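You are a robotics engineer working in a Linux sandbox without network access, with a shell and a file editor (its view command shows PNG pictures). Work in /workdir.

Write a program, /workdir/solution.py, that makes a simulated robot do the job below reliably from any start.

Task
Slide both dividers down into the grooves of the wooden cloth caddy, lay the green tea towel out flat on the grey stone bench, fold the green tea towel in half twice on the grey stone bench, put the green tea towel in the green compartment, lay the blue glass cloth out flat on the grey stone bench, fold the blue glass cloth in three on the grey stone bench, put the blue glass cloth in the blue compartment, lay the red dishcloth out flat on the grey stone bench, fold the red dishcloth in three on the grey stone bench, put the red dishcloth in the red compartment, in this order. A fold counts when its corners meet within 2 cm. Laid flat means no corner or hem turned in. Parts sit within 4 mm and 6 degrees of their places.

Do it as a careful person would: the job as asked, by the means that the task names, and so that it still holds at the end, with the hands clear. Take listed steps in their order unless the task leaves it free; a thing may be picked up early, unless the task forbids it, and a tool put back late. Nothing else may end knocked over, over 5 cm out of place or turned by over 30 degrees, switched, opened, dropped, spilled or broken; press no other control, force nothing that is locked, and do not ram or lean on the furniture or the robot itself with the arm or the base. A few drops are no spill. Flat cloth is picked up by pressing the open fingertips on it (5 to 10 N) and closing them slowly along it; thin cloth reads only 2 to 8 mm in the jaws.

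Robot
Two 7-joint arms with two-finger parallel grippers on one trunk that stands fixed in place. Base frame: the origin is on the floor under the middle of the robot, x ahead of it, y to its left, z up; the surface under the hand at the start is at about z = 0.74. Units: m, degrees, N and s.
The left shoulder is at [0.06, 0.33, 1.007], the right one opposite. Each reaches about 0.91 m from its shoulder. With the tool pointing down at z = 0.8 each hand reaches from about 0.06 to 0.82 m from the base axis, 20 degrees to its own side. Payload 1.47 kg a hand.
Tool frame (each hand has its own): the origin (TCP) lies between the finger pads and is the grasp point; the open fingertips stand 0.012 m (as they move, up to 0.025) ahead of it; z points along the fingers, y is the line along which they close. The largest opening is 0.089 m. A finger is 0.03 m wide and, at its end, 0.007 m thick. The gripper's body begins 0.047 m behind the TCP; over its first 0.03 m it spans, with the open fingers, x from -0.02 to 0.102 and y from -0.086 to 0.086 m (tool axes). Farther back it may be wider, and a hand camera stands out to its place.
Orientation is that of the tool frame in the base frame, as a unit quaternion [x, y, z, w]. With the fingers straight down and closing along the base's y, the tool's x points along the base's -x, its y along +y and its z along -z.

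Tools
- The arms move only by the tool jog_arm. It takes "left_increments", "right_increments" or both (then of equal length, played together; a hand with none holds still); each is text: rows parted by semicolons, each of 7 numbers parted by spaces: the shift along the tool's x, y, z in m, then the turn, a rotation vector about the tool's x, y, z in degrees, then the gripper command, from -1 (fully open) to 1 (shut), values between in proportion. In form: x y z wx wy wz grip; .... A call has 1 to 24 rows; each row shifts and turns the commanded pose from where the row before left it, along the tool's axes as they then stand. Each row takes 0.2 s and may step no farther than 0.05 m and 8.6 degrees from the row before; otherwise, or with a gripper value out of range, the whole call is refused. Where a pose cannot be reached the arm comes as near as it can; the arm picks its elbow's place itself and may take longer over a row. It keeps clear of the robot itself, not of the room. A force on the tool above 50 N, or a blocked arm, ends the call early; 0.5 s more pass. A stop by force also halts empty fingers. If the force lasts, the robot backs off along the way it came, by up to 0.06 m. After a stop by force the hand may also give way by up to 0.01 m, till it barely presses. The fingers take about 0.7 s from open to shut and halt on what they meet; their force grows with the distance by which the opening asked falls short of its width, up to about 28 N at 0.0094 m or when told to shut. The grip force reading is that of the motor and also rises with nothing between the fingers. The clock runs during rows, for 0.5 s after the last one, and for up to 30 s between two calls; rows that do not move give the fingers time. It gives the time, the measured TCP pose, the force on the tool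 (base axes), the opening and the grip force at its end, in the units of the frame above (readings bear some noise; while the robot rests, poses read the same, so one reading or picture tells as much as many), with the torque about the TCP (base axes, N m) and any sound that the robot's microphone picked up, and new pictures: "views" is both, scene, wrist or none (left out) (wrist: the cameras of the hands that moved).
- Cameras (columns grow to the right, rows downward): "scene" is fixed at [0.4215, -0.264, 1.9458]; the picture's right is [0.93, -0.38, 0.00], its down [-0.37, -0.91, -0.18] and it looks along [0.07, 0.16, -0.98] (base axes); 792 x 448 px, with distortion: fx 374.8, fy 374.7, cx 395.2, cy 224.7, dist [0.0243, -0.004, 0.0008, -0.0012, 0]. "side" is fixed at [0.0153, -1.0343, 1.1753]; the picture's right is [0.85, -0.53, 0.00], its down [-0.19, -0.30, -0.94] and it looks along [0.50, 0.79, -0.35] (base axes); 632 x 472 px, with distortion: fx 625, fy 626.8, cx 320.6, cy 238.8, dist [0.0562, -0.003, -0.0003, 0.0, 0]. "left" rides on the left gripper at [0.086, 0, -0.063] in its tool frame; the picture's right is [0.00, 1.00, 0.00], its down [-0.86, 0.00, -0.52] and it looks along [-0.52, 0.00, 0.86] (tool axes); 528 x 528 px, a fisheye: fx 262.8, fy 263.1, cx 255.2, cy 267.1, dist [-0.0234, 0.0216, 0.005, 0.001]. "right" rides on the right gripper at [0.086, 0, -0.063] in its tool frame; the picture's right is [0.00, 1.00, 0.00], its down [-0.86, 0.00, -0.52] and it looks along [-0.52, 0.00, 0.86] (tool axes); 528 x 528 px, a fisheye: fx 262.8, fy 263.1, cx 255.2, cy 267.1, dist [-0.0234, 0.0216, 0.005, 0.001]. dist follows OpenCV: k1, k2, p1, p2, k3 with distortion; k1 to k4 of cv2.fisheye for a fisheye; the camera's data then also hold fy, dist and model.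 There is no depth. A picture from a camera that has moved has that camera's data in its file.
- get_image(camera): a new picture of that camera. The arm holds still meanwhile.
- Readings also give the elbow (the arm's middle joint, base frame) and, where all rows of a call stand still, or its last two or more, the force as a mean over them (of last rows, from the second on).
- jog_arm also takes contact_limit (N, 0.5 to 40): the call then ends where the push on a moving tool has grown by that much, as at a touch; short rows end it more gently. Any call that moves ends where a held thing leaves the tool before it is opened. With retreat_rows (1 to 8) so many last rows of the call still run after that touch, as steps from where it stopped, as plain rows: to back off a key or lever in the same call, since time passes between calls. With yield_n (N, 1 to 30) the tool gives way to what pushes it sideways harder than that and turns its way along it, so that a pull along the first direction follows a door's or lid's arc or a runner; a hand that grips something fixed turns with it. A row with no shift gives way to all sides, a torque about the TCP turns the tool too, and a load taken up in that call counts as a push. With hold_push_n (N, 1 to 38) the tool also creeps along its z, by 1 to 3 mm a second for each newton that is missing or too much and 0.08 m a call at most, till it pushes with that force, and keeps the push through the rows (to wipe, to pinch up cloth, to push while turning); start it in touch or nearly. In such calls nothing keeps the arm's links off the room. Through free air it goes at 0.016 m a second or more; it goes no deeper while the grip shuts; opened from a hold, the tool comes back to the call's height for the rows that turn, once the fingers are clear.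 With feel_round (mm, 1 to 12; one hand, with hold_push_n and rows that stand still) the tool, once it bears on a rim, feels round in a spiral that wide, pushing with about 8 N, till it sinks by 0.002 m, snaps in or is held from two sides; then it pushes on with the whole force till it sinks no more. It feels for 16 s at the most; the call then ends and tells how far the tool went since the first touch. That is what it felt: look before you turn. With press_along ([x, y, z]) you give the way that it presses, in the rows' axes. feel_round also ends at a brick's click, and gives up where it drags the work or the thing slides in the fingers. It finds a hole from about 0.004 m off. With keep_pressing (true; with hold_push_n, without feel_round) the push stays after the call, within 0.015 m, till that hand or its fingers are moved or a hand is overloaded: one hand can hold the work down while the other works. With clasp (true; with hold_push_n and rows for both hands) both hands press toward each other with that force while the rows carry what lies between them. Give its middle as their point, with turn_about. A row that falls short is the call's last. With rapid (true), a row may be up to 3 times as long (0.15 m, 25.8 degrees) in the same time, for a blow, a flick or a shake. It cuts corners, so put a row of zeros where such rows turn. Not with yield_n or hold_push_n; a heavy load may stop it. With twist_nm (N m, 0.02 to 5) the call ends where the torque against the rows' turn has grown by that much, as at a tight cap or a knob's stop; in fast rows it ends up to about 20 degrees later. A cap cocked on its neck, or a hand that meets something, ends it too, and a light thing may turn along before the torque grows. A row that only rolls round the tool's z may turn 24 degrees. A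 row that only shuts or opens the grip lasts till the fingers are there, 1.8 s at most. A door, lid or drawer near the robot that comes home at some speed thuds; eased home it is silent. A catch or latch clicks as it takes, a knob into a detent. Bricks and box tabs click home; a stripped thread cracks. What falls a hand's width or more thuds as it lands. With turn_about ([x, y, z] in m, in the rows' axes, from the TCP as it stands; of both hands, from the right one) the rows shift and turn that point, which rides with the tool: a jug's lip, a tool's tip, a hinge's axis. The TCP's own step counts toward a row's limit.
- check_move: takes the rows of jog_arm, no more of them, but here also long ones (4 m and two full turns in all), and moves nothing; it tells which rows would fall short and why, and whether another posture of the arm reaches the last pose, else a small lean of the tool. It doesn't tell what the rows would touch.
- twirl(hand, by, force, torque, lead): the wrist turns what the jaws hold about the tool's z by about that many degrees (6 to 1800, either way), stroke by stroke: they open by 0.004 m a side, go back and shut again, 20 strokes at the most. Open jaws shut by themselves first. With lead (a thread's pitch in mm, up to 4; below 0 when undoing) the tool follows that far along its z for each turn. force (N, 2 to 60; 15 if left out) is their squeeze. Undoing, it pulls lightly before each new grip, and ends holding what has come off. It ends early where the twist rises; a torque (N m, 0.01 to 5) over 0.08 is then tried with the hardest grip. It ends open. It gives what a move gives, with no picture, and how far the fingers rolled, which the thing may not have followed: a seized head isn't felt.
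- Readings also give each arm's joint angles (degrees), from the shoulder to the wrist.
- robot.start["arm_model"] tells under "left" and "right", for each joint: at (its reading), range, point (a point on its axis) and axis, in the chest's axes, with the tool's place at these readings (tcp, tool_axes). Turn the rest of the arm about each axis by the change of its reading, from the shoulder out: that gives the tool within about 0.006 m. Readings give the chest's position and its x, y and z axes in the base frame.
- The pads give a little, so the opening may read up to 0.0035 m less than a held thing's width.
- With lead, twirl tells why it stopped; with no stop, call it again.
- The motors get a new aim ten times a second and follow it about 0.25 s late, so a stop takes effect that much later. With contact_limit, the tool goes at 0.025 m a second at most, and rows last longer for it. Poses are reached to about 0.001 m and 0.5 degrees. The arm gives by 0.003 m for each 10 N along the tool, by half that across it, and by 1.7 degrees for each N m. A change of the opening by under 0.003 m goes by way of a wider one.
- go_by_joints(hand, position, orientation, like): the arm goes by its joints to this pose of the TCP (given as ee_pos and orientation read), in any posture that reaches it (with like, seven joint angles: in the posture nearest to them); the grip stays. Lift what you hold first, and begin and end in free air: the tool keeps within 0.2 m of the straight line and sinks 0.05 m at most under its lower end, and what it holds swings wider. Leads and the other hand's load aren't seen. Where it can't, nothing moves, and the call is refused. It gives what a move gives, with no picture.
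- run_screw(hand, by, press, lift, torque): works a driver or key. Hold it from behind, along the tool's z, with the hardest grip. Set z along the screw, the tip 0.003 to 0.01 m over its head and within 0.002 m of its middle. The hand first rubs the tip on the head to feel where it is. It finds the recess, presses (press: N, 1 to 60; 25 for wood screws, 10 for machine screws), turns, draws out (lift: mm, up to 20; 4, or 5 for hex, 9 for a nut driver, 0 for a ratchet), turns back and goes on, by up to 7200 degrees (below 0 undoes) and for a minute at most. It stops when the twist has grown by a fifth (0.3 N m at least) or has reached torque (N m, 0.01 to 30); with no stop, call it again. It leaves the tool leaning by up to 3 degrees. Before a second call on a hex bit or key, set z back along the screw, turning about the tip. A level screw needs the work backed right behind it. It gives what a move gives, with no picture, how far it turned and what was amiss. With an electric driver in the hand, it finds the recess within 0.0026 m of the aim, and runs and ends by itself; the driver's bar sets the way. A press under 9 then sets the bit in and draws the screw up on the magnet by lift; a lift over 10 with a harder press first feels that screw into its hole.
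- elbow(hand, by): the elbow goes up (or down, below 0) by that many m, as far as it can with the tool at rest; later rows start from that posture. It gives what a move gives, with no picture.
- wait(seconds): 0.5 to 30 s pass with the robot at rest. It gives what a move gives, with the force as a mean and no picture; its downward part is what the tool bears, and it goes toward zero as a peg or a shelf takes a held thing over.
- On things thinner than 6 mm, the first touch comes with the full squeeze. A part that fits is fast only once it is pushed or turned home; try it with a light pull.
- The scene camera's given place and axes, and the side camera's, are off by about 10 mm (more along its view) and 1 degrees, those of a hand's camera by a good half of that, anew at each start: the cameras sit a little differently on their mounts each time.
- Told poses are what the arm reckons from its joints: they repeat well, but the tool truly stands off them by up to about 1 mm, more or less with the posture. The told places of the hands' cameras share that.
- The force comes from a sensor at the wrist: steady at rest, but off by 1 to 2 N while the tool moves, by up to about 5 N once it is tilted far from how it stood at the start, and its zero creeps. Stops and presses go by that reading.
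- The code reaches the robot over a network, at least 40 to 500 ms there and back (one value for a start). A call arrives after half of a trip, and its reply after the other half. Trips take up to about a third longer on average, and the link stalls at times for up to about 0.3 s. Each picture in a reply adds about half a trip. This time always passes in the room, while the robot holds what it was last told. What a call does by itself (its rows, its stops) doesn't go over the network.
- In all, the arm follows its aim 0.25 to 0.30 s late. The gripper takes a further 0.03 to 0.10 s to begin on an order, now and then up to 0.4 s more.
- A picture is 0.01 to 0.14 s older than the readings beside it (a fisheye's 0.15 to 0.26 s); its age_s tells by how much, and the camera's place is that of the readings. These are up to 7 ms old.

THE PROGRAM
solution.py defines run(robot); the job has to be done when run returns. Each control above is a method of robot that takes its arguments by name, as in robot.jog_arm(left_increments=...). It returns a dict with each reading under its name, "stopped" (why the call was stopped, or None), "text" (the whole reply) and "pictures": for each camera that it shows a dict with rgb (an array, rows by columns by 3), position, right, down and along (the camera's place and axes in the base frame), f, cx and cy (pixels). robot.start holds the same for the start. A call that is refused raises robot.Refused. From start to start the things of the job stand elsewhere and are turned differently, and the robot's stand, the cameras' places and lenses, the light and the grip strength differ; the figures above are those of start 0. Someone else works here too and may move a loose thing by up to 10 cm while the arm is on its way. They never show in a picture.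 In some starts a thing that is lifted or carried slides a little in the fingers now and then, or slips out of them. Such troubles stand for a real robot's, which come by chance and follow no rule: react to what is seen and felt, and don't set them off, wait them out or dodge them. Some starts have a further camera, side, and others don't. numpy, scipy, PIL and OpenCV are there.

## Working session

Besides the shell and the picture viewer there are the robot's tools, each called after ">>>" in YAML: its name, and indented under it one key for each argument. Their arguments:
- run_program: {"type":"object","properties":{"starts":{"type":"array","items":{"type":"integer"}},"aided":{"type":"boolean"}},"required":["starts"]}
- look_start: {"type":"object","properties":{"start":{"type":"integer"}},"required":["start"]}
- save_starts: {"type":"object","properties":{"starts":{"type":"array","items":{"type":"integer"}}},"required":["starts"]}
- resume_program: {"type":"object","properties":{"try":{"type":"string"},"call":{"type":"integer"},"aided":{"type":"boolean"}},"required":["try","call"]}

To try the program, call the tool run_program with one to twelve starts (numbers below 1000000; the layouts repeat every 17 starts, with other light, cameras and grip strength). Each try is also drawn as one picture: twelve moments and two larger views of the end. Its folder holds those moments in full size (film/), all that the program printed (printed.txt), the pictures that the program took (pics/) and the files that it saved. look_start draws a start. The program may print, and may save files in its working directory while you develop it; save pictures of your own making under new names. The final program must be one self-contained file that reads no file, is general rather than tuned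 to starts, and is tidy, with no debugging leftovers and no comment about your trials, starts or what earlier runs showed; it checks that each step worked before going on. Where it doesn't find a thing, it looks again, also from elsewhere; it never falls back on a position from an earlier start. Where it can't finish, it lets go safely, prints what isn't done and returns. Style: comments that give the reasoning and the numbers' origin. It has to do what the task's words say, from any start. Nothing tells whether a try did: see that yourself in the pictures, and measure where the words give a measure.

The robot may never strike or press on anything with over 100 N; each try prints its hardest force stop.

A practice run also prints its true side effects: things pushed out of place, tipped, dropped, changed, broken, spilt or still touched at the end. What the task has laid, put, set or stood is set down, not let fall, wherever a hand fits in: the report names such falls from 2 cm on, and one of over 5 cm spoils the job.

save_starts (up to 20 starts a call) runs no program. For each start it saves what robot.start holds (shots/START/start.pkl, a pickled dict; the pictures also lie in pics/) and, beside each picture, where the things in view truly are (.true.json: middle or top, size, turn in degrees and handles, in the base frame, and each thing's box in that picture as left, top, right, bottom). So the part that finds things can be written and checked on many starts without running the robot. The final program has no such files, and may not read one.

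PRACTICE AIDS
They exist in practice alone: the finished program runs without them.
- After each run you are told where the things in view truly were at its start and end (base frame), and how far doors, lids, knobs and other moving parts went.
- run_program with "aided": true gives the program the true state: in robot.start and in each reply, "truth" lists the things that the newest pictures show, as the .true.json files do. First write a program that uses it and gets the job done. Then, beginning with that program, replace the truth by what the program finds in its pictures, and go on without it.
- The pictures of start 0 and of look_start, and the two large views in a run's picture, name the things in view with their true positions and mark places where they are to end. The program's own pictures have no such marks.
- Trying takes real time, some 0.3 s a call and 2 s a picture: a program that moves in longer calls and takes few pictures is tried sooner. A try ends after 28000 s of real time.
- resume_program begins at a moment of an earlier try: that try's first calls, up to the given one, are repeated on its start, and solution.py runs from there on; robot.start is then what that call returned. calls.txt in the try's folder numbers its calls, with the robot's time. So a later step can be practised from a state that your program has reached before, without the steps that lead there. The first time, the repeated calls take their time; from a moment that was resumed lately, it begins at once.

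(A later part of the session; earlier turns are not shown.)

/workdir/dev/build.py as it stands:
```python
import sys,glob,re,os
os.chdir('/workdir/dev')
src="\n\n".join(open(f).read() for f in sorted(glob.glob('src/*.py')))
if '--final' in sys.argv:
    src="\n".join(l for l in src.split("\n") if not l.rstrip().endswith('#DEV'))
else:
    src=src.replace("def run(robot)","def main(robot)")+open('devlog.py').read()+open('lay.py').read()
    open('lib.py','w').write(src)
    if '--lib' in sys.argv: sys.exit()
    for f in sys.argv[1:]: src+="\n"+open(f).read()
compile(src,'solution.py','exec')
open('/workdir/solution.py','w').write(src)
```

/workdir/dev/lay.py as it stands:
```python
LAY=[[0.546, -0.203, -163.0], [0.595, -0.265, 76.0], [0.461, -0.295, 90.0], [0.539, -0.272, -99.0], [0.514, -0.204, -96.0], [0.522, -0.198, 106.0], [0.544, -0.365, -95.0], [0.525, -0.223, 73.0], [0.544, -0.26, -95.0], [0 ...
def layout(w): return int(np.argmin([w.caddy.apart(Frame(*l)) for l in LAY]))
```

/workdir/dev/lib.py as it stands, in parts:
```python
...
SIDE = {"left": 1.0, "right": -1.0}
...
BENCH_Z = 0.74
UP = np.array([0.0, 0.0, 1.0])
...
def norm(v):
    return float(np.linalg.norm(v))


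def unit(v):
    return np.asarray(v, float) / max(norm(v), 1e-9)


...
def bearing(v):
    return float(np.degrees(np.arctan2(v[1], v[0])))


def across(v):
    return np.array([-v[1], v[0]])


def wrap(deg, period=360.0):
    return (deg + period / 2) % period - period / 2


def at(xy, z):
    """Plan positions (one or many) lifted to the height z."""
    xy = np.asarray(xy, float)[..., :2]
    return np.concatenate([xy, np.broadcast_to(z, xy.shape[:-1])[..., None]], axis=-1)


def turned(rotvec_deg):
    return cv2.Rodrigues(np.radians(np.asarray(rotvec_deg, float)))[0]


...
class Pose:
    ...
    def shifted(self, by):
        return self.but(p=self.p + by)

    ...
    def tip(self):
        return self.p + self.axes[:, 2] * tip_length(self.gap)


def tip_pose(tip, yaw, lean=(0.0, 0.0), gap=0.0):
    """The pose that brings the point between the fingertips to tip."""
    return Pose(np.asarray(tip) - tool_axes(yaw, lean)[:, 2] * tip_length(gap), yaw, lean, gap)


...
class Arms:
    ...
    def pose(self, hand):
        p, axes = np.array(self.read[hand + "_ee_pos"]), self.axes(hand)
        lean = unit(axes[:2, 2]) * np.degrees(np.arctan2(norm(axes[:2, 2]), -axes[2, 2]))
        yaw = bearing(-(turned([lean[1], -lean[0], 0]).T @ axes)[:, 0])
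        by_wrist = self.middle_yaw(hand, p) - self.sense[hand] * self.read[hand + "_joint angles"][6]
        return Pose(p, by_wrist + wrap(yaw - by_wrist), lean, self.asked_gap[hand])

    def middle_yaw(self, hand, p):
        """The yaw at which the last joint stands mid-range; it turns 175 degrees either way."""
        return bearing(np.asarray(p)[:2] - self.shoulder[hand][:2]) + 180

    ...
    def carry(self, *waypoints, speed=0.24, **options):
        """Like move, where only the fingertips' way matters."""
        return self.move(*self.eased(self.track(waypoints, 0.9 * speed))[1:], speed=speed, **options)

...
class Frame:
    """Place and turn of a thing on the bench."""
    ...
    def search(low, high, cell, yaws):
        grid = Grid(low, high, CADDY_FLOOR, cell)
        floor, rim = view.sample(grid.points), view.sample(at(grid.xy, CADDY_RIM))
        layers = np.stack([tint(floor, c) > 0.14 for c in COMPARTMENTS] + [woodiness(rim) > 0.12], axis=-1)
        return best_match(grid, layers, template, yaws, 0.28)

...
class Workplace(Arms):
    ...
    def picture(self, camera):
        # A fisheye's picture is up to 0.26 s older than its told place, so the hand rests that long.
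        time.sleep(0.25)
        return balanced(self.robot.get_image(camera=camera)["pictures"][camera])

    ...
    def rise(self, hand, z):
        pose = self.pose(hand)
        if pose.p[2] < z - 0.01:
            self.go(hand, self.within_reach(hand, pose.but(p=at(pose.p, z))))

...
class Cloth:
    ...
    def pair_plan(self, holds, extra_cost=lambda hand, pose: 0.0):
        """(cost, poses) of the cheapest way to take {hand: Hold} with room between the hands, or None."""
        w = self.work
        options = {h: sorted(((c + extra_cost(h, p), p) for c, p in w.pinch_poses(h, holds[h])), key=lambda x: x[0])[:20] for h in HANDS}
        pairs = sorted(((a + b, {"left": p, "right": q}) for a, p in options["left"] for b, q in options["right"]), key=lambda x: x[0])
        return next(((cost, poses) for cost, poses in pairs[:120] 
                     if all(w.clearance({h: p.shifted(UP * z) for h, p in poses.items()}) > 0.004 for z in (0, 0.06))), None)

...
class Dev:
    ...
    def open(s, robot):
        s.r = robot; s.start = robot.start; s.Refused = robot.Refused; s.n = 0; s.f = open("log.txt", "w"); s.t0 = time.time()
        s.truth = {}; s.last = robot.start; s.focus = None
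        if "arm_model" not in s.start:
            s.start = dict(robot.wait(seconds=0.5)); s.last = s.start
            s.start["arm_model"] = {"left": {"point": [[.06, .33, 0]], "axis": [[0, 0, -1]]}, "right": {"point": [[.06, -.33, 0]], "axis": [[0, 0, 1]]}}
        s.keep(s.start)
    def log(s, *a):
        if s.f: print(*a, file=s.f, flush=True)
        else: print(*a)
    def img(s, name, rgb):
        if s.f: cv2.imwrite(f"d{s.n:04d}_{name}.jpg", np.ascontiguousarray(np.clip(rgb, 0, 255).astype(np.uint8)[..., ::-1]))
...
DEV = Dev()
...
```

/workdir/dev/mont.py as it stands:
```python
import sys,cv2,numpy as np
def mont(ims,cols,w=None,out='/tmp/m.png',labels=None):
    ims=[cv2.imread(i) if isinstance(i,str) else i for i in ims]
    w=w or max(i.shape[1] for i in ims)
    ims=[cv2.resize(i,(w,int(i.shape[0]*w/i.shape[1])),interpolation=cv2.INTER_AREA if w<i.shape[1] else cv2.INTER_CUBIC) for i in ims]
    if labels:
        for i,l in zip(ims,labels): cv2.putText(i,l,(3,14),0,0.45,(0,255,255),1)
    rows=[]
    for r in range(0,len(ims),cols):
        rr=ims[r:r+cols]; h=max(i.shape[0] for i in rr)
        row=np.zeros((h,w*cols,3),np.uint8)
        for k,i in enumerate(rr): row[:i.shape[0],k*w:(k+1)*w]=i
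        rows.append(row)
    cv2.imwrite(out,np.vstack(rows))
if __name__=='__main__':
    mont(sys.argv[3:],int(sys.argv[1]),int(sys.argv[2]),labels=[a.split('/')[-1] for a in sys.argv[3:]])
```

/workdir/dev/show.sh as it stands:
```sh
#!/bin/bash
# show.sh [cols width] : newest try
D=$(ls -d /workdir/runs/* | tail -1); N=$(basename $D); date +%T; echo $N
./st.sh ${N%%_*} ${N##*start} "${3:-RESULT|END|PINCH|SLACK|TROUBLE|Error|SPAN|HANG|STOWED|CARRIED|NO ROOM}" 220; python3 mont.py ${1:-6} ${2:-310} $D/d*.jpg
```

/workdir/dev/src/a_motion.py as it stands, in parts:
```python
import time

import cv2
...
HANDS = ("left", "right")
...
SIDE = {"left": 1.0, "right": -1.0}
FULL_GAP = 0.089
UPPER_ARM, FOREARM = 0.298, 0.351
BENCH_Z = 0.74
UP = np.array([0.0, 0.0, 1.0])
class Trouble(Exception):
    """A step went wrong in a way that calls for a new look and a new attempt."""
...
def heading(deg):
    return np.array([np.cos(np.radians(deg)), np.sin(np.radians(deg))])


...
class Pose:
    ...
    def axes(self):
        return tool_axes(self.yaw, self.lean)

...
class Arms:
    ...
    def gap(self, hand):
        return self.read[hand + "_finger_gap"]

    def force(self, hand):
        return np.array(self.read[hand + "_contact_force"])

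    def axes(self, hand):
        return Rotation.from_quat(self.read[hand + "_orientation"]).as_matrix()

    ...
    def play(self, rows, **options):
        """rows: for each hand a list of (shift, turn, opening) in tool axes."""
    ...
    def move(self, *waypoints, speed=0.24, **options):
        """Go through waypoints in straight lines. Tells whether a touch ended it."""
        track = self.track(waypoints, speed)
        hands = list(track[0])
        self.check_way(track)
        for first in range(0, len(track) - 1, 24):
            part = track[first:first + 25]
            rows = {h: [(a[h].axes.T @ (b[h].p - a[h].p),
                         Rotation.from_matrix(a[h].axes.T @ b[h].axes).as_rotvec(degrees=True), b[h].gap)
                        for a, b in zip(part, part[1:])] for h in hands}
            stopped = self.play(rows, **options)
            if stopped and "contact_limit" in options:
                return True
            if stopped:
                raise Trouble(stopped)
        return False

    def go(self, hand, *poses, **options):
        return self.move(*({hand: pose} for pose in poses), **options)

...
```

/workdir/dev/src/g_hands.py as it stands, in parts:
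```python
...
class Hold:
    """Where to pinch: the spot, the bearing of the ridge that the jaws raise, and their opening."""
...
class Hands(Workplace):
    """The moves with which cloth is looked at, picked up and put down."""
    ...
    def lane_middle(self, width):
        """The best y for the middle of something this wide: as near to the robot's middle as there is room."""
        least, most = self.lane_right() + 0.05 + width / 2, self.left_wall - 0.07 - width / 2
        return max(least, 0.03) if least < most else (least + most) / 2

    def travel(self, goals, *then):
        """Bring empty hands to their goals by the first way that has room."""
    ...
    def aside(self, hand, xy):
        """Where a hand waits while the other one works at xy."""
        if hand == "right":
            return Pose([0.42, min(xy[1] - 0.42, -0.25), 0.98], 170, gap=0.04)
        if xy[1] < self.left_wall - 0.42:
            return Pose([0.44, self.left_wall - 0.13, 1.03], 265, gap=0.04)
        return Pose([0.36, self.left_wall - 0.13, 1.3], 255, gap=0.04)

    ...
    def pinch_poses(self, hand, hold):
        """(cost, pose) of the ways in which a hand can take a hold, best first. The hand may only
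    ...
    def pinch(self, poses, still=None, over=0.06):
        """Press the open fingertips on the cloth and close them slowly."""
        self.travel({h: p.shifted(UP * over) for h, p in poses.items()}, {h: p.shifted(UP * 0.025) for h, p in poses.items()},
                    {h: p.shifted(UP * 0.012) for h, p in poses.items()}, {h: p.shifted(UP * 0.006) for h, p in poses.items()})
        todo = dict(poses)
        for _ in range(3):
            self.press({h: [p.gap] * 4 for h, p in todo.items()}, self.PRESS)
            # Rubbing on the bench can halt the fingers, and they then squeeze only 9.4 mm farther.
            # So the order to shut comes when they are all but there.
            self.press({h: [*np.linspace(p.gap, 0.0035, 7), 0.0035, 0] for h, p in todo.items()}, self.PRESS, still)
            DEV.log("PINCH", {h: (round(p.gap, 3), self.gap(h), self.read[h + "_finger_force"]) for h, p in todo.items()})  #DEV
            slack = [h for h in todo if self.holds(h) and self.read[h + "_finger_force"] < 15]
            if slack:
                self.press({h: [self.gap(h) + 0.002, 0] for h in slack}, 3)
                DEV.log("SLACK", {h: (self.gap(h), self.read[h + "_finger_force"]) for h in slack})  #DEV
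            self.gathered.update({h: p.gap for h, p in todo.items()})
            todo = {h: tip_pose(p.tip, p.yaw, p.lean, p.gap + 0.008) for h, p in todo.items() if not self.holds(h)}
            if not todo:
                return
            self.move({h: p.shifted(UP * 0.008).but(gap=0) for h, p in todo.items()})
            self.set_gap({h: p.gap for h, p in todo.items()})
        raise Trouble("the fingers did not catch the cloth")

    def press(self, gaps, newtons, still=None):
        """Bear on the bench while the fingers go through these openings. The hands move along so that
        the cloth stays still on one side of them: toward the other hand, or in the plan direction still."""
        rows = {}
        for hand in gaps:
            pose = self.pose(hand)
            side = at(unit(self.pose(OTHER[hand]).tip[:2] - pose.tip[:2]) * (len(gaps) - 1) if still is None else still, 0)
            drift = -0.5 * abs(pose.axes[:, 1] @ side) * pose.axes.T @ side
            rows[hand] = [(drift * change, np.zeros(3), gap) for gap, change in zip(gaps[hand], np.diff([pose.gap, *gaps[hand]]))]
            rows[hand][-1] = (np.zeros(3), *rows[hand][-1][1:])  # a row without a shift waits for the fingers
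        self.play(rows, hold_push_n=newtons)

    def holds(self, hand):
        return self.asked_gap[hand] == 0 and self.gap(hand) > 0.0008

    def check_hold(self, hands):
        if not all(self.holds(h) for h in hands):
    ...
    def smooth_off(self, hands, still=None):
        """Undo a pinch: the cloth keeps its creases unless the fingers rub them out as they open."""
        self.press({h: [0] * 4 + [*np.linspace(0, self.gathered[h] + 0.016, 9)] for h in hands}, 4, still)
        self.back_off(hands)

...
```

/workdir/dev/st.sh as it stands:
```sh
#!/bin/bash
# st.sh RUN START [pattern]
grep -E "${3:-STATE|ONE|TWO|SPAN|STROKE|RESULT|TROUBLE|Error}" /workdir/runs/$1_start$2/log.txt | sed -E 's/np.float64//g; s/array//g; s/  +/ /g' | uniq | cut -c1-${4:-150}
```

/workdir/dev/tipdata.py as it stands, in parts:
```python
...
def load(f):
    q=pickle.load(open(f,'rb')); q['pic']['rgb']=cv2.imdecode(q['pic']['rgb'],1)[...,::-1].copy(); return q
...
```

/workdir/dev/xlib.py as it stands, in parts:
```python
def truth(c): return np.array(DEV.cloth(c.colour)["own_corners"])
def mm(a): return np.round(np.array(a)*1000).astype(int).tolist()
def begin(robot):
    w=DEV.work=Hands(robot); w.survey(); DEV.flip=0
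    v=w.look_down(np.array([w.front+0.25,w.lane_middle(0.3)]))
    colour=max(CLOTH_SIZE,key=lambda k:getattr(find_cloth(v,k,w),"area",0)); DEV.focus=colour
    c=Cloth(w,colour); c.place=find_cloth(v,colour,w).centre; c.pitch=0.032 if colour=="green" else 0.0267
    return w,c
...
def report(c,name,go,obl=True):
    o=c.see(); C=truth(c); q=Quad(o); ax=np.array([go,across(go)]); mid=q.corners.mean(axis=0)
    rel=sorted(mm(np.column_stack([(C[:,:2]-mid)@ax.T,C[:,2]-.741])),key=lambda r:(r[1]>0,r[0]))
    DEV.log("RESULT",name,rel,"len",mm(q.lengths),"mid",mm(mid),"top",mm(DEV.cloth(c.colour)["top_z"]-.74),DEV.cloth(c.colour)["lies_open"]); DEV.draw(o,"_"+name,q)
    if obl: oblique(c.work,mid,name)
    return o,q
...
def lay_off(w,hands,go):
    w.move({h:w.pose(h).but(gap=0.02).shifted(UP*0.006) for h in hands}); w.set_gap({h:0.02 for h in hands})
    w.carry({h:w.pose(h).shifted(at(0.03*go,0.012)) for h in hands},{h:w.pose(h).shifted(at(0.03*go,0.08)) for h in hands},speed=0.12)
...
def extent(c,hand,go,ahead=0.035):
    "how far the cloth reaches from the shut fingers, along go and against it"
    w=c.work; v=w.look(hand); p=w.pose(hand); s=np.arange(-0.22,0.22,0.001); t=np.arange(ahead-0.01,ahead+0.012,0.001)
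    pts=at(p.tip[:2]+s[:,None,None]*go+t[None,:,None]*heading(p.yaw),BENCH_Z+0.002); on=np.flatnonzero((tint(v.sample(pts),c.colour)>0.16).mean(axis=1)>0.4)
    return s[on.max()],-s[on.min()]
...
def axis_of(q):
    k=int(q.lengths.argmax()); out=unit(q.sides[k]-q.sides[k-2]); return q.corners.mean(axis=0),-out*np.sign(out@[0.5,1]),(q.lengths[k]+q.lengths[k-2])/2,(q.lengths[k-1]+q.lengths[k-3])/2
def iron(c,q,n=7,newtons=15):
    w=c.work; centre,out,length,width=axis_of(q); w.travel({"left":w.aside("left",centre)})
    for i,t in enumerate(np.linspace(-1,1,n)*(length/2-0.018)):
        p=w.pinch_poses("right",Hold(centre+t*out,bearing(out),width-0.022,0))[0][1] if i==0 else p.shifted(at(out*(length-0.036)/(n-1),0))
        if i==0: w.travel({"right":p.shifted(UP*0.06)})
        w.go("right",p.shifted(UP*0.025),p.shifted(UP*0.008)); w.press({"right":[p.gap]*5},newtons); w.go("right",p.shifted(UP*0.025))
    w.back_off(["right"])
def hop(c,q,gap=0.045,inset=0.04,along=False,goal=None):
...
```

View /tmp/m.png

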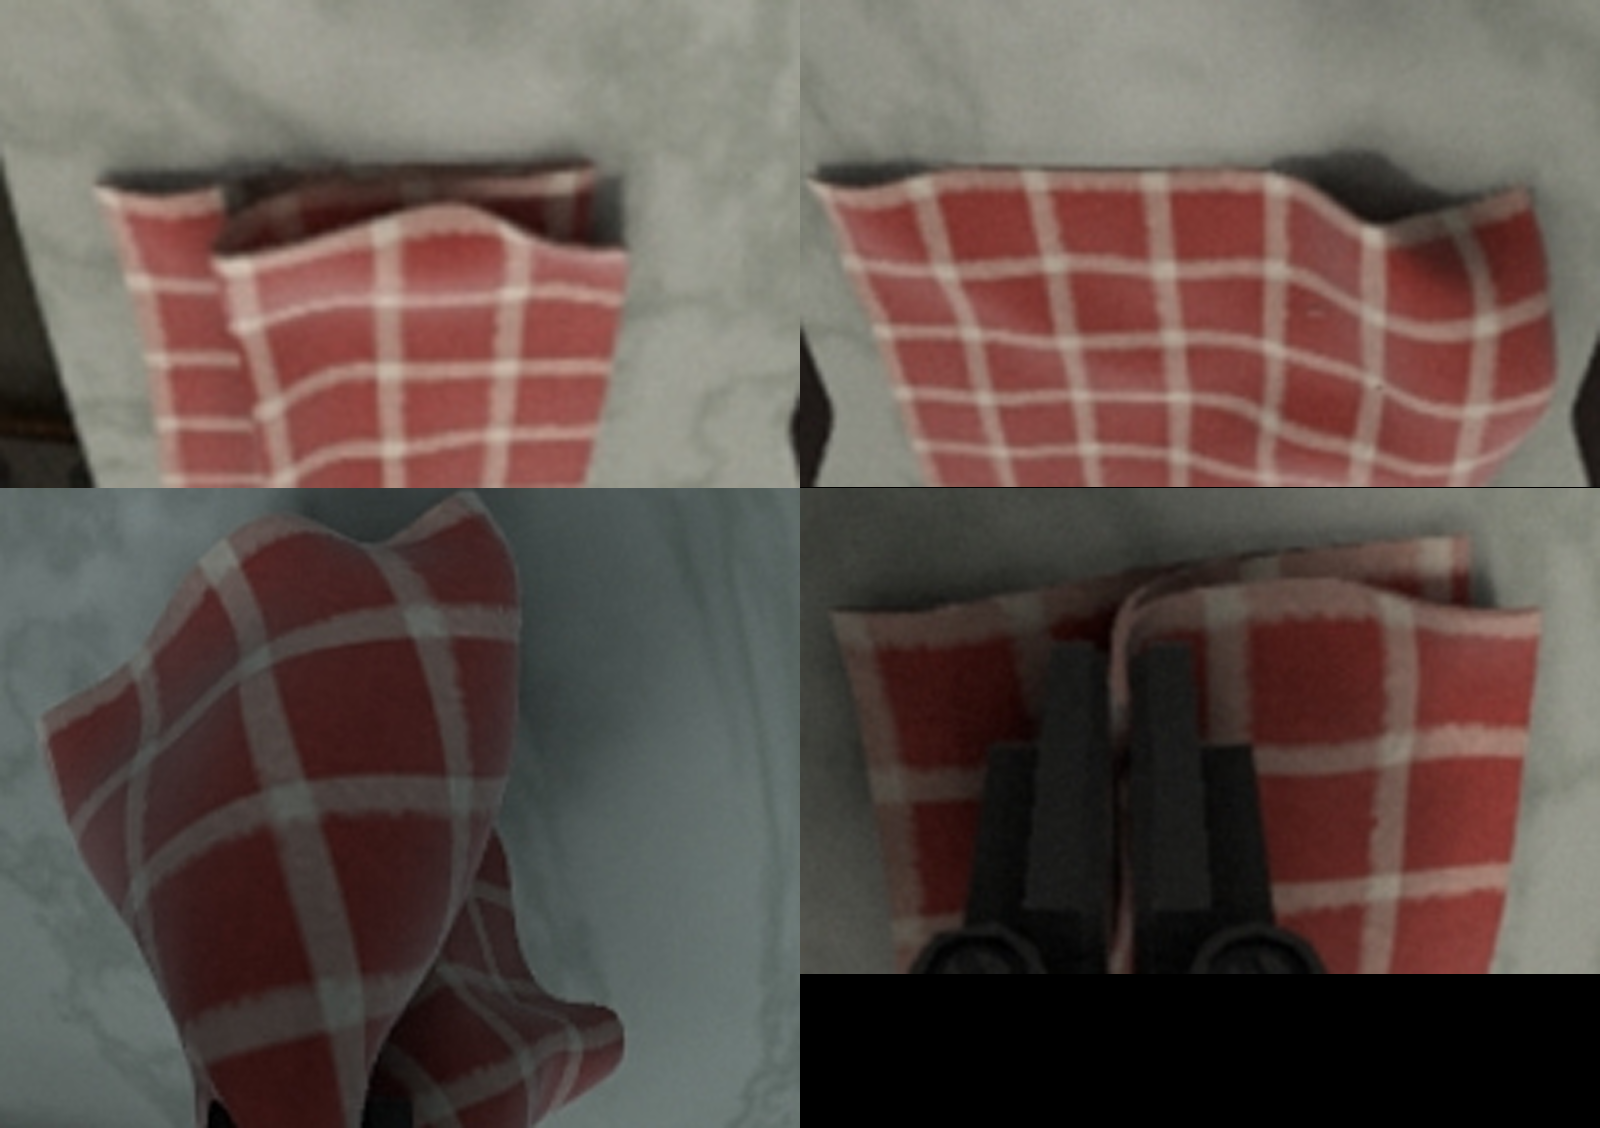

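```bash
cd /workdir/dev; python3 - <<'E'
p='src/a_motion.py'; s=open(p).read()
a=s.index("        for first in range(0, len(track) - 1, 24):"); b=s.index("    def go(self")
s=s[:a]+'''        while len(track) > 1:
            rows = {h: [(a[h].axes.T @ (b[h].p - a[h].p),
                         Rotation.from_matrix(a[h].axes.T @ b[h].axes).as_rotvec(degrees=True), b[h].gap)
                        for a, b in zip(track, track[1:25])] for h in hands}
            loaded = [h for h in HANDS if self.holds(h)]
            stopped = self.play(rows, **options)
            if not stopped:
                track = track[24:]
            elif "left the tool" in stopped and all(self.gap(h) > EMPTY_GAP for h in loaded):
                # Fingers that merely rested on something set this stop off too, as they rise.
                track = self.track(track[int(re.search(r"row (\\d+)", stopped + "row 1")[1]):], speed)
            elif "contact_limit" in options:
                return True
            else:
                raise Trouble(stopped)
        return False

'''+s[b:]
s=s.replace("import time\n","import re\nimport time\n",1).replace("FULL_GAP = 0.089\n","FULL_GAP = 0.089\nEMPTY_GAP = 0.0008  # cloth reads 2 mm or more in the jaws\n")
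s=s.replace("    def force(self, hand):",'''    def holds(self, hand):
        return self.asked_gap[hand] == 0 and self.gap(hand) > EMPTY_GAP

    def force(self, hand):''')
open(p,'w').write(s)
p='src/g_hands.py'; s=open(p).read()
s=s.replace('''    def holds(self, hand):
        return self.asked_gap[hand] == 0 and self.gap(hand) > 0.0008

''','')
open(p,'w').write(s)
E
cat > x5.py <<'E'
def main(robot):
    w,c=begin(robot); go=heading(-3)
    o,q=report(c,"z",go,False)
    iron(c,q); o,q=report(c,"iron",go)
    for k in range(3): hop(c,q); o,q=report(c,"hop",go)
E
python3 build.py xlib.py x5.py
```

```text
(no output)
```

>>> resume_program:
  try: "017_start58"
  call: 184
  aided: true

```text
start 58: the program ran to its end; ended at 672 s after 104 calls; force stops 0; side effects: none; picture: runs/018_start58/film.png
truly, at the start (base frame, m): wooden cloth caddy middle [0.525, -0.223, 0.765], turned 73.0 degrees; caddy divider middle [0.42, -0.539, 0.766], turned -5.0 degrees; caddy divider middle [0.416, -0.583, 0.766], turned -5.0 degrees; green tea towel middle [0.716, 0.271, 0.763], its own corners [[0.631, 0.304, 0.741], [0.667, 0.175, 0.745], [0.755, 0.291, 0.757], [0.718, 0.426, 0.742]], 26% lying open; grey stone bench top [0.512, -0.4, 0.74], turned -90.0 degrees; green compartment top [0.411, -0.189, 0.745], turned 73.0 degrees; blue glass cloth middle [0.299, 0.246, 0.764], its own corners [[0.349, 0.293, 0.741], [0.395, 0.249, 0.742], [0.252, 0.137, 0.746], [0.318, 0.241, 0.77]], 30% lying open; blue compartment top [0.552, -0.232, 0.745], turned 73.0 degrees; red dishcloth middle [0.479, 0.288, 0.757], its own corners [[0.489, 0.296, 0.741], [0.453, 0.258, 0.741], [0.463, 0.356, 0.755], [0.538, 0.328, 0.741]], 21% lying open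; red compartment top [0.666, -0.267, 0.745], turned 73.0 degrees
truly, at the end (base frame, m): wooden cloth caddy middle [0.525, -0.223, 0.765], turned 73.0 degrees; caddy divider middle [0.42, -0.539, 0.766], turned -5.0 degrees; caddy divider middle [0.416, -0.583, 0.766], turned -5.0 degrees; green tea towel middle [0.345, -0.789, 0.756], its own corners [[0.277, -0.743, 0.741], [0.302, -0.809, 0.75], [0.393, -0.817, 0.741], [0.308, -0.764, 0.741]], 19% lying open; grey stone bench top [0.512, -0.4, 0.74], turned -90.0 degrees; green compartment top [0.411, -0.189, 0.745], turned 73.0 degrees; blue glass cloth middle [0.524, 0.141, 0.75], its own corners [[0.464, 0.236, 0.761], [0.518, 0.22, 0.741], [0.577, 0.174, 0.746], [0.488, -0.004, 0.741]], 43% lying open; blue compartment top [0.552, -0.232, 0.745], turned 73.0 degrees; red compartment top [0.666, -0.267, 0.745], turned 73.0 degrees; pink tray middle [0.418, -0.561, 0.749], turned -95.0 degrees
```

```bash
cd /workdir/dev; tail -8 ../runs/017_start58/calls.txt | cut -c1-60; ./show.sh 5 360
```

```text
182 460.0 s get_image
183 462.6 s jog_arm
184 463.0 s get_image
185 466.3 s jog_arm
186 469.8 s jog_arm
187 471.1 s jog_arm
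188 473.5 s jog_arm
189 474.8 s jog_arm
13:38:00
018_start58
RESULT z [[-41, -114, 3], [53, -120, 8], [-33, 125, 18], [36, 121, 0]] len [93, 253, 72, 251] mid [518, 131] top 19 0.37
RESULT iron [[-52, -110, 0], [41, -123, 4], [-17, 129, 9], [39, 117, 0]] len [86, 247, 81, 251] mid [528, 149] top 17 0.37
PINCH {'right': (0.045, 0.0031, 3.9)}
SLACK {'right': (0.0023, 26.9)}
CARRIED 187 [[2, -32, -200], [14, -3, -263], [-23, 70, -123], [15, -32, -26]]
RESULT hop [[-43, -125, 0], [-44, 115, 2], [40, 55, 0], [45, 36, 11]] len [109, 223, 93, 236] mid [521, 159] top 32 0.39
PINCH {'right': (0.045, 0.0031, 27.6)}
CARRIED 167 [[-37, -16, -172], [-18, -10, -209], [-47, 78, -77], [26, -11, -58]]
RESULT hop [[-49, -127, 0], [-49, 113, 24], [-39, 95, 0], [80, 32, 9]] len [117, 216, 122, 262] mid [530, 135] top 26 0.45
PINCH {'right': (0.045, 0.0039, 28.1)}
CARRIED 176 [[-21, -27, -175], [-11, -5, -209], [-6, 90, -93], [15, -31, -38]]
RESULT hop [[-27, -131, 0], [-63, 107, 20], [-9, 94, 0], [53, 51, 5]] len [106, 225, 126, 256] mid [522, 125] top 28 0.43
```

View /tmp/m.png

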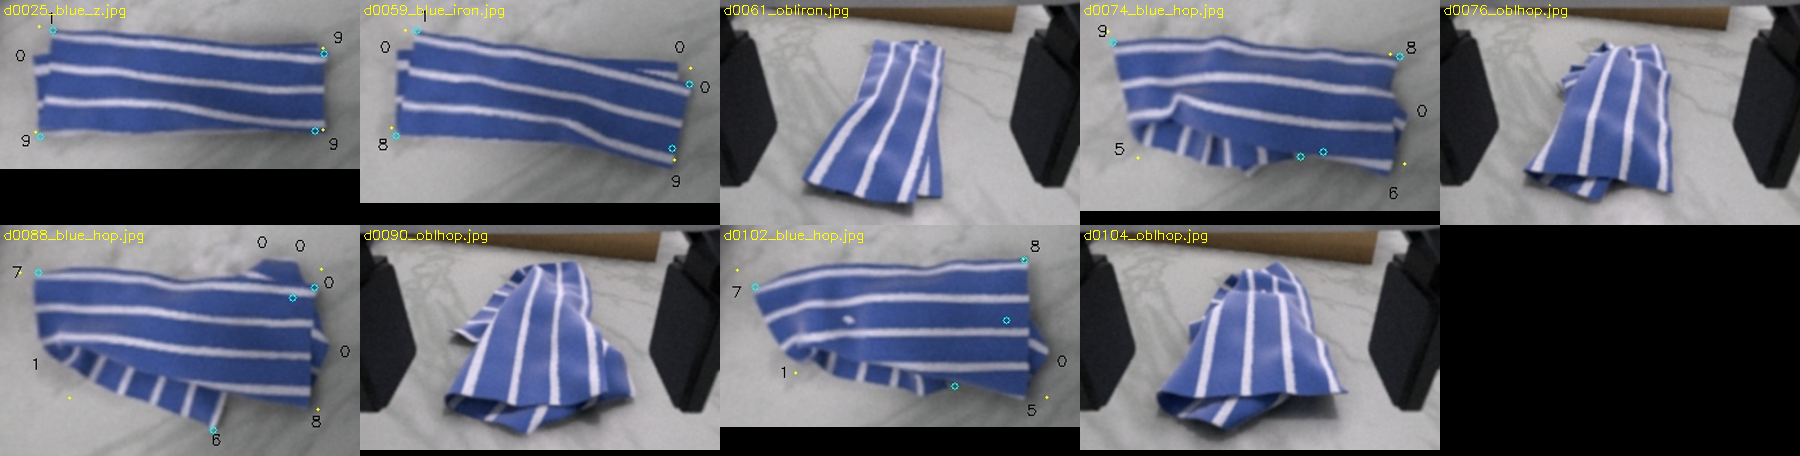

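```bash
cd /workdir/dev
cat >> xlib.py <<'E'
def quick(robot,caddy,bench,mounts):
    w=DEV.work=Hands(robot); w.caddy=Frame(*caddy); w.front,w.back,w.left_wall=bench; w.mount.update({k:np.array(v) for k,v in mounts.items()}); return w
def trial(c,xy,ridge,gap,newtons,rows,still,hold=True,hand="right"):
    w=c.work; p=w.pinch_poses(hand,Hold(xy,ridge,gap,0))[0][1]
    w.travel({hand:p.shifted(UP*0.06)},{hand:p.shifted(UP*0.025)},{hand:p.shifted(UP*0.01)}); w.press({hand:[gap]*6},newtons); z0=w.pose(hand).tip[2]; F0=w.force(hand)[2]
    w.press({hand:[*np.linspace(gap,0.0035,rows),0.0035,0]},newtons if hold else None,still); g=w.gap(hand); f=w.read[hand+"_finger_force"]; F1=w.force(hand)[2]; z1=w.pose(hand).tip[2]
    if f<15: w.press({hand:[g+0.002,0]},3)
    DEV.log("PINCH",dict(ridge=round(ridge),gap=gap,N=newtons,rows=rows,drift=norm(still),hold=hold),"gap",g,w.gap(hand),"F",F0,F1,"z",round(z0*1000-740,1),round(z1*1000-740,1))
    DEV.img("pinch",w.picture(hand)["rgb"][200:430,110:410]*1.25); w.gathered[hand]=gap-0.016; w.smooth_off([hand],still)
E
cat > mk.py <<'E'
# mk.py RUN_DIR colour : prints a begin() that skips the survey
import sys,pickle,glob,re,numpy as np
d='/workdir/runs/'+sys.argv[1]; L=open(d+'/log.txt').read()
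bench=[float(v) for v in re.search(r"bench (.*)",L)[1].split()]
caddy=[float(v) for v in re.findall(r"fit caddy \[(.*?)\]",L)[-1].split()[:3]]
m=pickle.load(open(sorted(glob.glob(d+'/p*.pkl'))[-1],'rb'))['mount']
print(f'''def begin(robot):
    w=quick(robot,{caddy},{bench},{ {k:v.tolist() for k,v in m.items()} }); DEV.focus="{sys.argv[2]}"; c=Cloth(w,DEV.focus); c.place=np.array([w.front+0.25,w.lane_middle(0.3)]); return w,c''')
E
python3 mk.py 018_start58 blue > b58.py
python3 - <<'E'
p='src/g_hands.py'; s=open(p).read()
s=s.replace("        self.play(rows, hold_push_n=newtons)","        if newtons is None: return self.play(rows)  #DEV\n        self.play(rows, hold_push_n=newtons)")
open(p,'w').write(s)
E
cat > x6.py <<'E'
def main(robot):
    w,c=begin(robot); go=heading(-3); Z=np.zeros(2)
    o,q=report(c,"z",go,False); centre,out,length,width=axis_of(q); w.travel({"left":w.aside("left",centre)}); A=bearing(out)
    for t,ridge,gap,N,rows,still,hold in [(0.08,90,0.045,8,20,Z,True),(-0.08,90,0.045,20,20,Z,True),(0.0,0,0.06,8,20,Z,True),(0.07,90,0.07,8,20,Z,True),(-0.08,90,0.045,4,20,Z,True),(0.08,90,0.045,8,20,Z,False),(-0.1,0,0.06,8,20,Z,True),(0.1,0,0.085,8,20,Z,True)]:
        trial(c,centre+t*out,A+ridge,gap,N,rows,still,hold)
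    report(c,"end",go)
E
python3 build.py xlib.py b58.py x6.py
```

```text
(no output)
```

>>> resume_program:
  try: "017_start58"
  call: 184
  aided: true

```text
start 58: the program ran to its end; ended at 638 s after 55 calls; force stops 0; side effects: none; picture: runs/019_start58/film.png
truly, at the start (base frame, m): wooden cloth caddy middle [0.525, -0.223, 0.765], turned 73.0 degrees; caddy divider middle [0.42, -0.539, 0.766], turned -5.0 degrees; caddy divider middle [0.416, -0.583, 0.766], turned -5.0 degrees; green tea towel middle [0.716, 0.271, 0.763], its own corners [[0.631, 0.304, 0.741], [0.667, 0.175, 0.745], [0.755, 0.291, 0.757], [0.718, 0.426, 0.742]], 26% lying open; grey stone bench top [0.512, -0.4, 0.74], turned -90.0 degrees; green compartment top [0.411, -0.189, 0.745], turned 73.0 degrees; blue glass cloth middle [0.299, 0.246, 0.764], its own corners [[0.349, 0.293, 0.741], [0.395, 0.249, 0.742], [0.252, 0.137, 0.746], [0.318, 0.241, 0.77]], 30% lying open; blue compartment top [0.552, -0.232, 0.745], turned 73.0 degrees; red dishcloth middle [0.479, 0.288, 0.757], its own corners [[0.489, 0.296, 0.741], [0.453, 0.258, 0.741], [0.463, 0.356, 0.755], [0.538, 0.328, 0.741]], 21% lying open; red compartment top [0.666, -0.267, 0.745], turned 73.0 degrees
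truly, at the end (base frame, m): wooden cloth caddy middle [0.525, -0.223, 0.765], turned 73.0 degrees; caddy divider middle [0.42, -0.539, 0.766], turned -5.0 degrees; caddy divider middle [0.416, -0.583, 0.766], turned -5.0 degrees; green tea towel middle [0.345, -0.789, 0.756], its own corners [[0.277, -0.743, 0.741], [0.302, -0.809, 0.75], [0.393, -0.817, 0.741], [0.308, -0.764, 0.741]], 19% lying open; grey stone bench top [0.512, -0.4, 0.74], turned -90.0 degrees; green compartment top [0.411, -0.189, 0.745], turned 73.0 degrees; blue glass cloth middle [0.531, 0.132, 0.746], its own corners [[0.517, 0.26, 0.766], [0.575, 0.244, 0.741], [0.563, 0.007, 0.743], [0.491, 0.028, 0.741]], 35% lying open; blue compartment top [0.552, -0.232, 0.745], turned 73.0 degrees; red compartment top [0.666, -0.267, 0.745], turned 73.0 degrees; pink tray middle [0.418, -0.561, 0.749], turned -95.0 degrees
```

```bash
cd /workdir/dev; ./show.sh 6 300
```

```text
13:46:17
019_start58
RESULT z [[-42, -114, 3], [52, -120, 8], [-34, 126, 18], [35, 122, 0]] len [94, 250, 72, 253] mid [519, 130] top 19 0.37
PINCH {'ridge': -2, 'gap': 0.045, 'N': 8, 'rows': 20, 'drift': 0.0, 'hold': True} gap 0.006 0.006 F 9.4 6.9 z 3.8 3.2
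PINCH {'ridge': -2, 'gap': 0.045, 'N': 20, 'rows': 20, 'drift': 0.0, 'hold': True} gap 0.006 0.006 F 14.3 19.7 z 3.2 4.7
PINCH {'ridge': -92, 'gap': 0.06, 'N': 8, 'rows': 20, 'drift': 0.0, 'hold': True} gap 0.0052 0.0052 F 7.7 7.8 z 3.1 2.4
PINCH {'ridge': -2, 'gap': 0.07, 'N': 8, 'rows': 20, 'drift': 0.0, 'hold': True} gap 0.0083 0.0083 F 7.8 9.4 z 3.2 5.4
PINCH {'ridge': -2, 'gap': 0.045, 'N': 4, 'rows': 20, 'drift': 0.0, 'hold': True} gap 0.0052 0.0052 F 3.3 4.1 z 6.0 6.6
PINCH {'ridge': -2, 'gap': 0.045, 'N': 8, 'rows': 20, 'drift': 0.0, 'hold': False} gap 0.0052 0.0052 F 7.3 8.5 z 3.5 2.7
PINCH {'ridge': -92, 'gap': 0.06, 'N': 8, 'rows': 20, 'drift': 0.0, 'hold': True} gap 0.0112 0.0112 F 5.7 8.0 z 3.9 5.0
PINCH {'ridge': -92, 'gap': 0.085, 'N': 8, 'rows': 20, 'drift': 0.0, 'hold': True} gap 0.0099 0.0099 F 6.9 7.8 z 0.4 1.3
RESULT end [[-31, -105, 0], [42, -123, 2], [-17, 128, 25], [42, 115, 0]] len [79, 244, 82, 271] mid [527, 132] top 30 0.35
```

View /tmp/m.png

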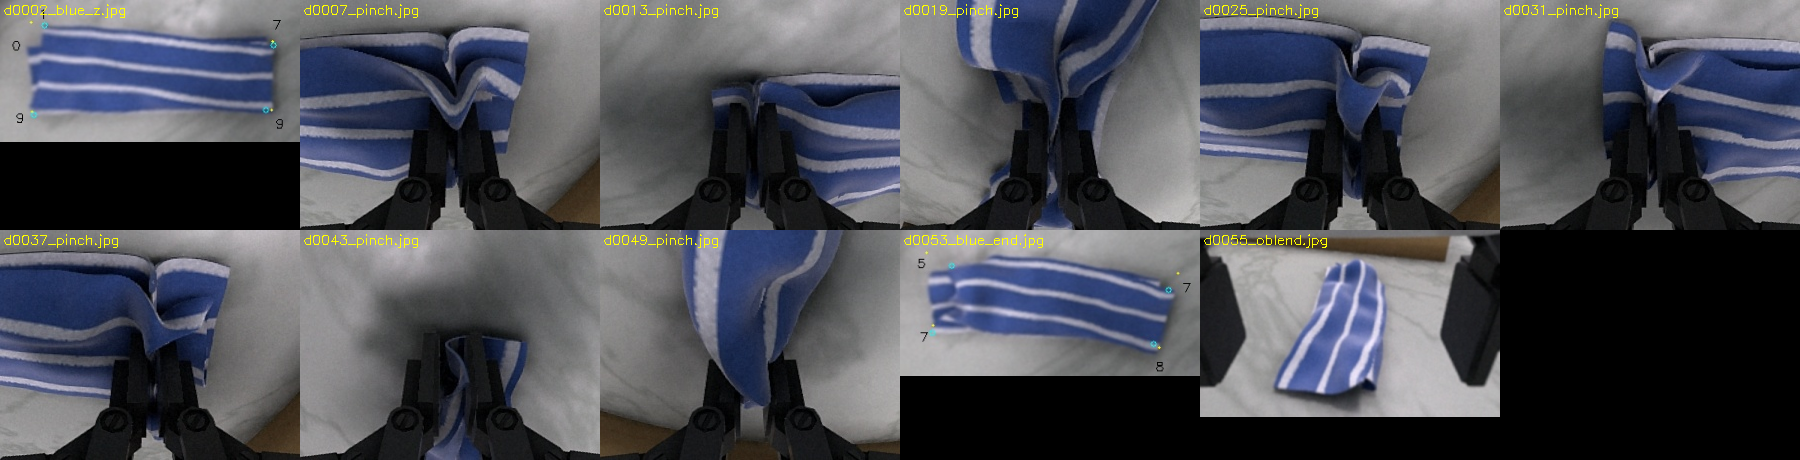

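```bash
cd /workdir/dev; grep -o "real [0-9/]* sim.*" ../runs/019_start58/log.txt | sed -n '1p;$p'
python3 - <<'E'
p='src/g_hands.py'; s=open(p).read()
s=s.replace("np.linspace(p.gap, 0.0035, 7)","np.linspace(p.gap, 0.0035, 20)")
open(p,'w').write(s)
E
cat >> xlib.py <<'E'
def crease_plan(c,a,b,gap=0.045,inset=0.018,target=(90,)):
    w=c.work; plans=[]
    for R,L in ((a,b),(b,a)):
        al=unit(L-R); beta=90+wrap(bearing(al)-90)
        if abs(beta-90)>120: continue
        turn=min(target,key=lambda t:abs(t-beta))-beta
        plan=c.pair_plan({"right":Hold(R+inset*al,bearing(al),gap,0),"left":Hold(L-inset*al,bearing(al),gap,0)},lambda h,p:max(abs(p.yaw+turn-w.middle_yaw(h,p.p))-140,0)/6)
        if plan: plans.append((plan[0],plan[1],turn))
    return min(plans,key=lambda p:p[0])[1:]
def half_fold(c,a,b,half,target,middle,toward):
    w=c.work; poses,turn=crease_plan(c,a,b,target=target); w.pinch(poses); now={h:w.pose(h) for h in HANDS}; held=np.array([now[h].tip[:2] for h in HANDS]); line=held[0]-held[1]
    DEV.log("END extent",[mm(extent(c,h,across(unit(line)),0.035 if heading(now[h].yaw)@line*SIDE[h]<0 else 0.0)) for h in HANDS],round(bearing(line)),round(turn))
    def both(centre,height,part=1.0):
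        T=turned([0,0,part*turn])[:2,:2]
        return {h:tip_pose(at(centre+SIDE[h]*T@line/2,BENCH_Z+height),now[h].yaw+part*turn,T@now[h].lean) for h in HANDS}
    d=heading(bearing(line)+turn+90); d*=np.sign(d@toward); hang=half-0.015; origin=held.mean(axis=0); s=middle-d*(half/2+0.04); e=middle+d*(half/2-0.015)
    w.carry(both(origin,hang+0.02,0),*(both(origin+k*(s-origin),hang+0.03,k) for k in np.linspace(0.2,1,5)),speed=0.12); w.picture("scene"); C=truth(c)-(w.pose("right").tip+w.pose("left").tip)/2
    DEV.log("CARRIED",mm(hang),mm(np.column_stack([C[:,:2]@d,C[:,:2]@across(d),C[:,2]])))
    w.carry(both(s,hang+0.012),*(both(s+(e-s)*np.sin(a)**1.3,0.008+(hang+0.004)*max(np.cos(a),0)**1.3) for a in np.linspace(0,np.pi/2,9)[1:]),speed=0.1); lay_off(w,HANDS,d); c.place=middle; return d
E
cat > x7.py <<'E'
def main(robot):
    w,c=begin(robot); go=heading(0); y=w.lane_middle(0.27); goal=np.array([w.front+0.25,y])
    o,q=report(c,"first",go,False)
    if c.colour=="green":
        NR,FR,FL,NL=q.corners; d=half_fold(c,(NR+NL)/2,(FR+FL)/2,0.192,(20,160),goal,heading(-90)); o,q=report(c,"half",d)
        k=int(q.lengths.argmax()); mids=q.corners+q.sides/2; d=half_fold(c,mids[k],mids[k-2],0.133,(90,),goal,heading(180)); o,q=report(c,"quarter",d)
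    for k in range(3):
        along=(c.colour=="red")!=(k==2); hop(c,q,along=along,inset=0.02 if along else 0.04,gap=0.05 if along else 0.045,goal=goal); o,q=report(c,"along" if along else "across",go)
E
python3 build.py xlib.py x7.py; grep -n "get_image" ../runs/016_start38/calls.txt | tail -6
```

```text
real 2/2 sim 465.1
real 1/407 sim 637.3
130:130 292.4 s get_image
137:137 304.0 s get_image
139:139 306.5 s get_image
147:147 330.3 s get_image
149:149 333.7 s get_image
155:155 349.3 s get_image
```

>>> resume_program:
  try: "017_start58"
  call: 184
  aided: true

```text
start 58: the program ran to its end; ended at 626 s after 68 calls; force stops 0; side effects: none; picture: runs/020_start58/film.png
truly, at the start (base frame, m): wooden cloth caddy middle [0.525, -0.223, 0.765], turned 73.0 degrees; caddy divider middle [0.42, -0.539, 0.766], turned -5.0 degrees; caddy divider middle [0.416, -0.583, 0.766], turned -5.0 degrees; green tea towel middle [0.716, 0.271, 0.763], its own corners [[0.631, 0.304, 0.741], [0.667, 0.175, 0.745], [0.755, 0.291, 0.757], [0.718, 0.426, 0.742]], 26% lying open; grey stone bench top [0.512, -0.4, 0.74], turned -90.0 degrees; green compartment top [0.411, -0.189, 0.745], turned 73.0 degrees; blue glass cloth middle [0.299, 0.246, 0.764], its own corners [[0.349, 0.293, 0.741], [0.395, 0.249, 0.742], [0.252, 0.137, 0.746], [0.318, 0.241, 0.77]], 30% lying open; blue compartment top [0.552, -0.232, 0.745], turned 73.0 degrees; red dishcloth middle [0.479, 0.288, 0.757], its own corners [[0.489, 0.296, 0.741], [0.453, 0.258, 0.741], [0.463, 0.356, 0.755], [0.538, 0.328, 0.741]], 21% lying open; red compartment top [0.666, -0.267, 0.745], turned 73.0 degrees
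truly, at the end (base frame, m): wooden cloth caddy middle [0.525, -0.223, 0.765], turned 73.0 degrees; caddy divider middle [0.42, -0.539, 0.766], turned -5.0 degrees; caddy divider middle [0.416, -0.583, 0.766], turned -5.0 degrees; green tea towel middle [0.345, -0.789, 0.756], its own corners [[0.277, -0.743, 0.741], [0.302, -0.809, 0.75], [0.393, -0.817, 0.741], [0.308, -0.764, 0.741]], 19% lying open; grey stone bench top [0.512, -0.4, 0.74], turned -90.0 degrees; green compartment top [0.411, -0.189, 0.745], turned 73.0 degrees; blue glass cloth middle [0.48, 0.168, 0.75], its own corners [[0.463, 0.266, 0.769], [0.469, 0.249, 0.741], [0.505, 0.184, 0.745], [0.44, 0.087, 0.741]], 36% lying open; blue compartment top [0.552, -0.232, 0.745], turned 73.0 degrees; red compartment top [0.666, -0.267, 0.745], turned 73.0 degrees; pink tray middle [0.418, -0.561, 0.749], turned -95.0 degrees
```

>>> resume_program:
  try: "016_start38"
  call: 139
  aided: true

```text
start 38: the program ran to its end; ended at 488 s after 71 calls; force stops 0; side effects: none; picture: runs/021_start38/film.png
truly, at the start (base frame, m): wooden cloth caddy middle [0.514, -0.204, 0.765], turned -96.0 degrees; caddy divider middle [0.445, -0.486, 0.766], turned -17.0 degrees; caddy divider middle [0.433, -0.528, 0.766], turned -17.0 degrees; green tea towel middle [0.715, 0.341, 0.763], its own corners [[0.653, 0.382, 0.741], [0.676, 0.249, 0.741], [0.753, 0.361, 0.803], [0.711, 0.457, 0.742]], 23% lying open; grey stone bench top [0.512, -0.35, 0.74], turned -90.0 degrees; green compartment top [0.632, -0.216, 0.745], turned -96.0 degrees; blue glass cloth middle [0.307, 0.288, 0.757], its own corners [[0.381, 0.331, 0.741], [0.399, 0.271, 0.756], [0.244, 0.196, 0.741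], [0.3, 0.298, 0.792]], 30% lying open; blue compartment top [0.485, -0.201, 0.745], turned -96.0 degrees; red dishcloth middle [0.468, 0.406, 0.755], its own corners [[0.479, 0.438, 0.741], [0.536, 0.312, 0.747], [0.415, 0.351, 0.753], [0.451, 0.535, 0.741]], 37% lying open; red compartment top [0.367, -0.189, 0.745], turned -96.0 degrees
truly, at the end (base frame, m): wooden cloth caddy middle [0.514, -0.204, 0.765], turned -96.0 degrees; caddy divider middle [0.445, -0.486, 0.766], turned -17.0 degrees; caddy divider middle [0.433, -0.528, 0.766], turned -17.0 degrees; green tea towel middle [0.45, -1.02, 0.759], its own corners [[0.4, -0.924, 0.741], [0.396, -1.021, 0.756], [0.396, -0.989, 0.745], [0.408, -1.0, 0.741]], 20% lying open; grey stone bench top [0.512, -0.35, 0.74], turned -90.0 degrees; green compartment top [0.632, -0.216, 0.745], turned -96.0 degrees; blue glass cloth middle [0.387, -0.778, 0.758], its own corners [[0.418, -0.783, 0.741], [0.459, -0.817, 0.747], [0.426, -0.849, 0.747], [0.366, -0.728, 0.741]], 25% lying open; blue compartment top [0.485, -0.201, 0.745], turned -96.0 degrees; red dishcloth middle [0.495, 0.146, 0.747], its own corners [[0.516, 0.282, 0.741], [0.476, 0.251, 0.754], [0.571, 0.051, 0.741], [0.51, 0.111, 0.741]], 39% lying open; red compartment top [0.367, -0.189, 0.745], turned -96.0 degrees; pink tray middle [0.439, -0.507, 0.749], turned -107.0 degrees
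```

>>> resume_program:
  try: "013_start60"
  call: 114
  aided: true

```text
start 60: the program ran to its end; ended at 579 s after 102 calls; force stops 0; side effects: none; picture: runs/022_start60/film.png
truly, at the start (base frame, m): wooden cloth caddy middle [0.573, -0.252, 0.765], turned 100.0 degrees; caddy divider middle [0.514, -0.501, 0.766], turned 1.0 degrees; caddy divider middle [0.514, -0.545, 0.766], turned 1.0 degrees; green tea towel middle [0.69, 0.319, 0.76], its own corners [[0.761, 0.329, 0.741], [0.648, 0.342, 0.741], [0.67, 0.244, 0.755], [0.745, 0.229, 0.743]], 17% lying open; grey stone bench top [0.562, -0.35, 0.74], turned -90.0 degrees; green compartment top [0.455, -0.272, 0.745], turned 100.0 degrees; blue glass cloth middle [0.343, 0.323, 0.756], its own corners [[0.402, 0.389, 0.744], [0.439, 0.344, 0.759], [0.309, 0.227, 0.741], [0.333, 0.343, 0.781]], 32% lying open; blue compartment top [0.601, -0.247, 0.745], turned 100.0 degrees; red dishcloth middle [0.529, 0.338, 0.757], its own corners [[0.539, 0.346, 0.741], [0.503, 0.308, 0.741], [0.513, 0.406, 0.755], [0.588, 0.378, 0.741]], 21% lying open; red compartment top [0.718, -0.227, 0.745], turned 100.0 degrees
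truly, at the end (base frame, m): wooden cloth caddy middle [0.573, -0.252, 0.765], turned 100.0 degrees; caddy divider middle [0.514, -0.501, 0.766], turned 1.0 degrees; caddy divider middle [0.514, -0.545, 0.766], turned 1.0 degrees; green tea towel middle [0.496, 0.105, 0.757], its own corners [[0.536, 0.133, 0.741], [0.55, 0.125, 0.741], [0.666, 0.137, 0.752], [0.459, 0.167, 0.744]], 34% lying open; grey stone bench top [0.562, -0.35, 0.74], turned -90.0 degrees; green compartment top [0.455, -0.272, 0.745], turned 100.0 degrees; blue glass cloth middle [0.37, -0.775, 0.754], its own corners [[0.429, -0.807, 0.741], [0.416, -0.817, 0.746], [0.397, -0.849, 0.743], [0.382, -0.756, 0.743]], 27% lying open; blue compartment top [0.601, -0.247, 0.745], turned 100.0 degrees; red dishcloth middle [0.396, -1.018, 0.755], its own corners [[0.371, -1.032, 0.753], [0.424, -0.976, 0.741], [0.376, -1.105, 0.742], [0.361, -0.999, 0.741]], 20% lying open; red compartment top [0.718, -0.227, 0.745], turned 100.0 degrees; pink tray middle [0.514, -0.523, 0.749], turned -89.0 degrees
```

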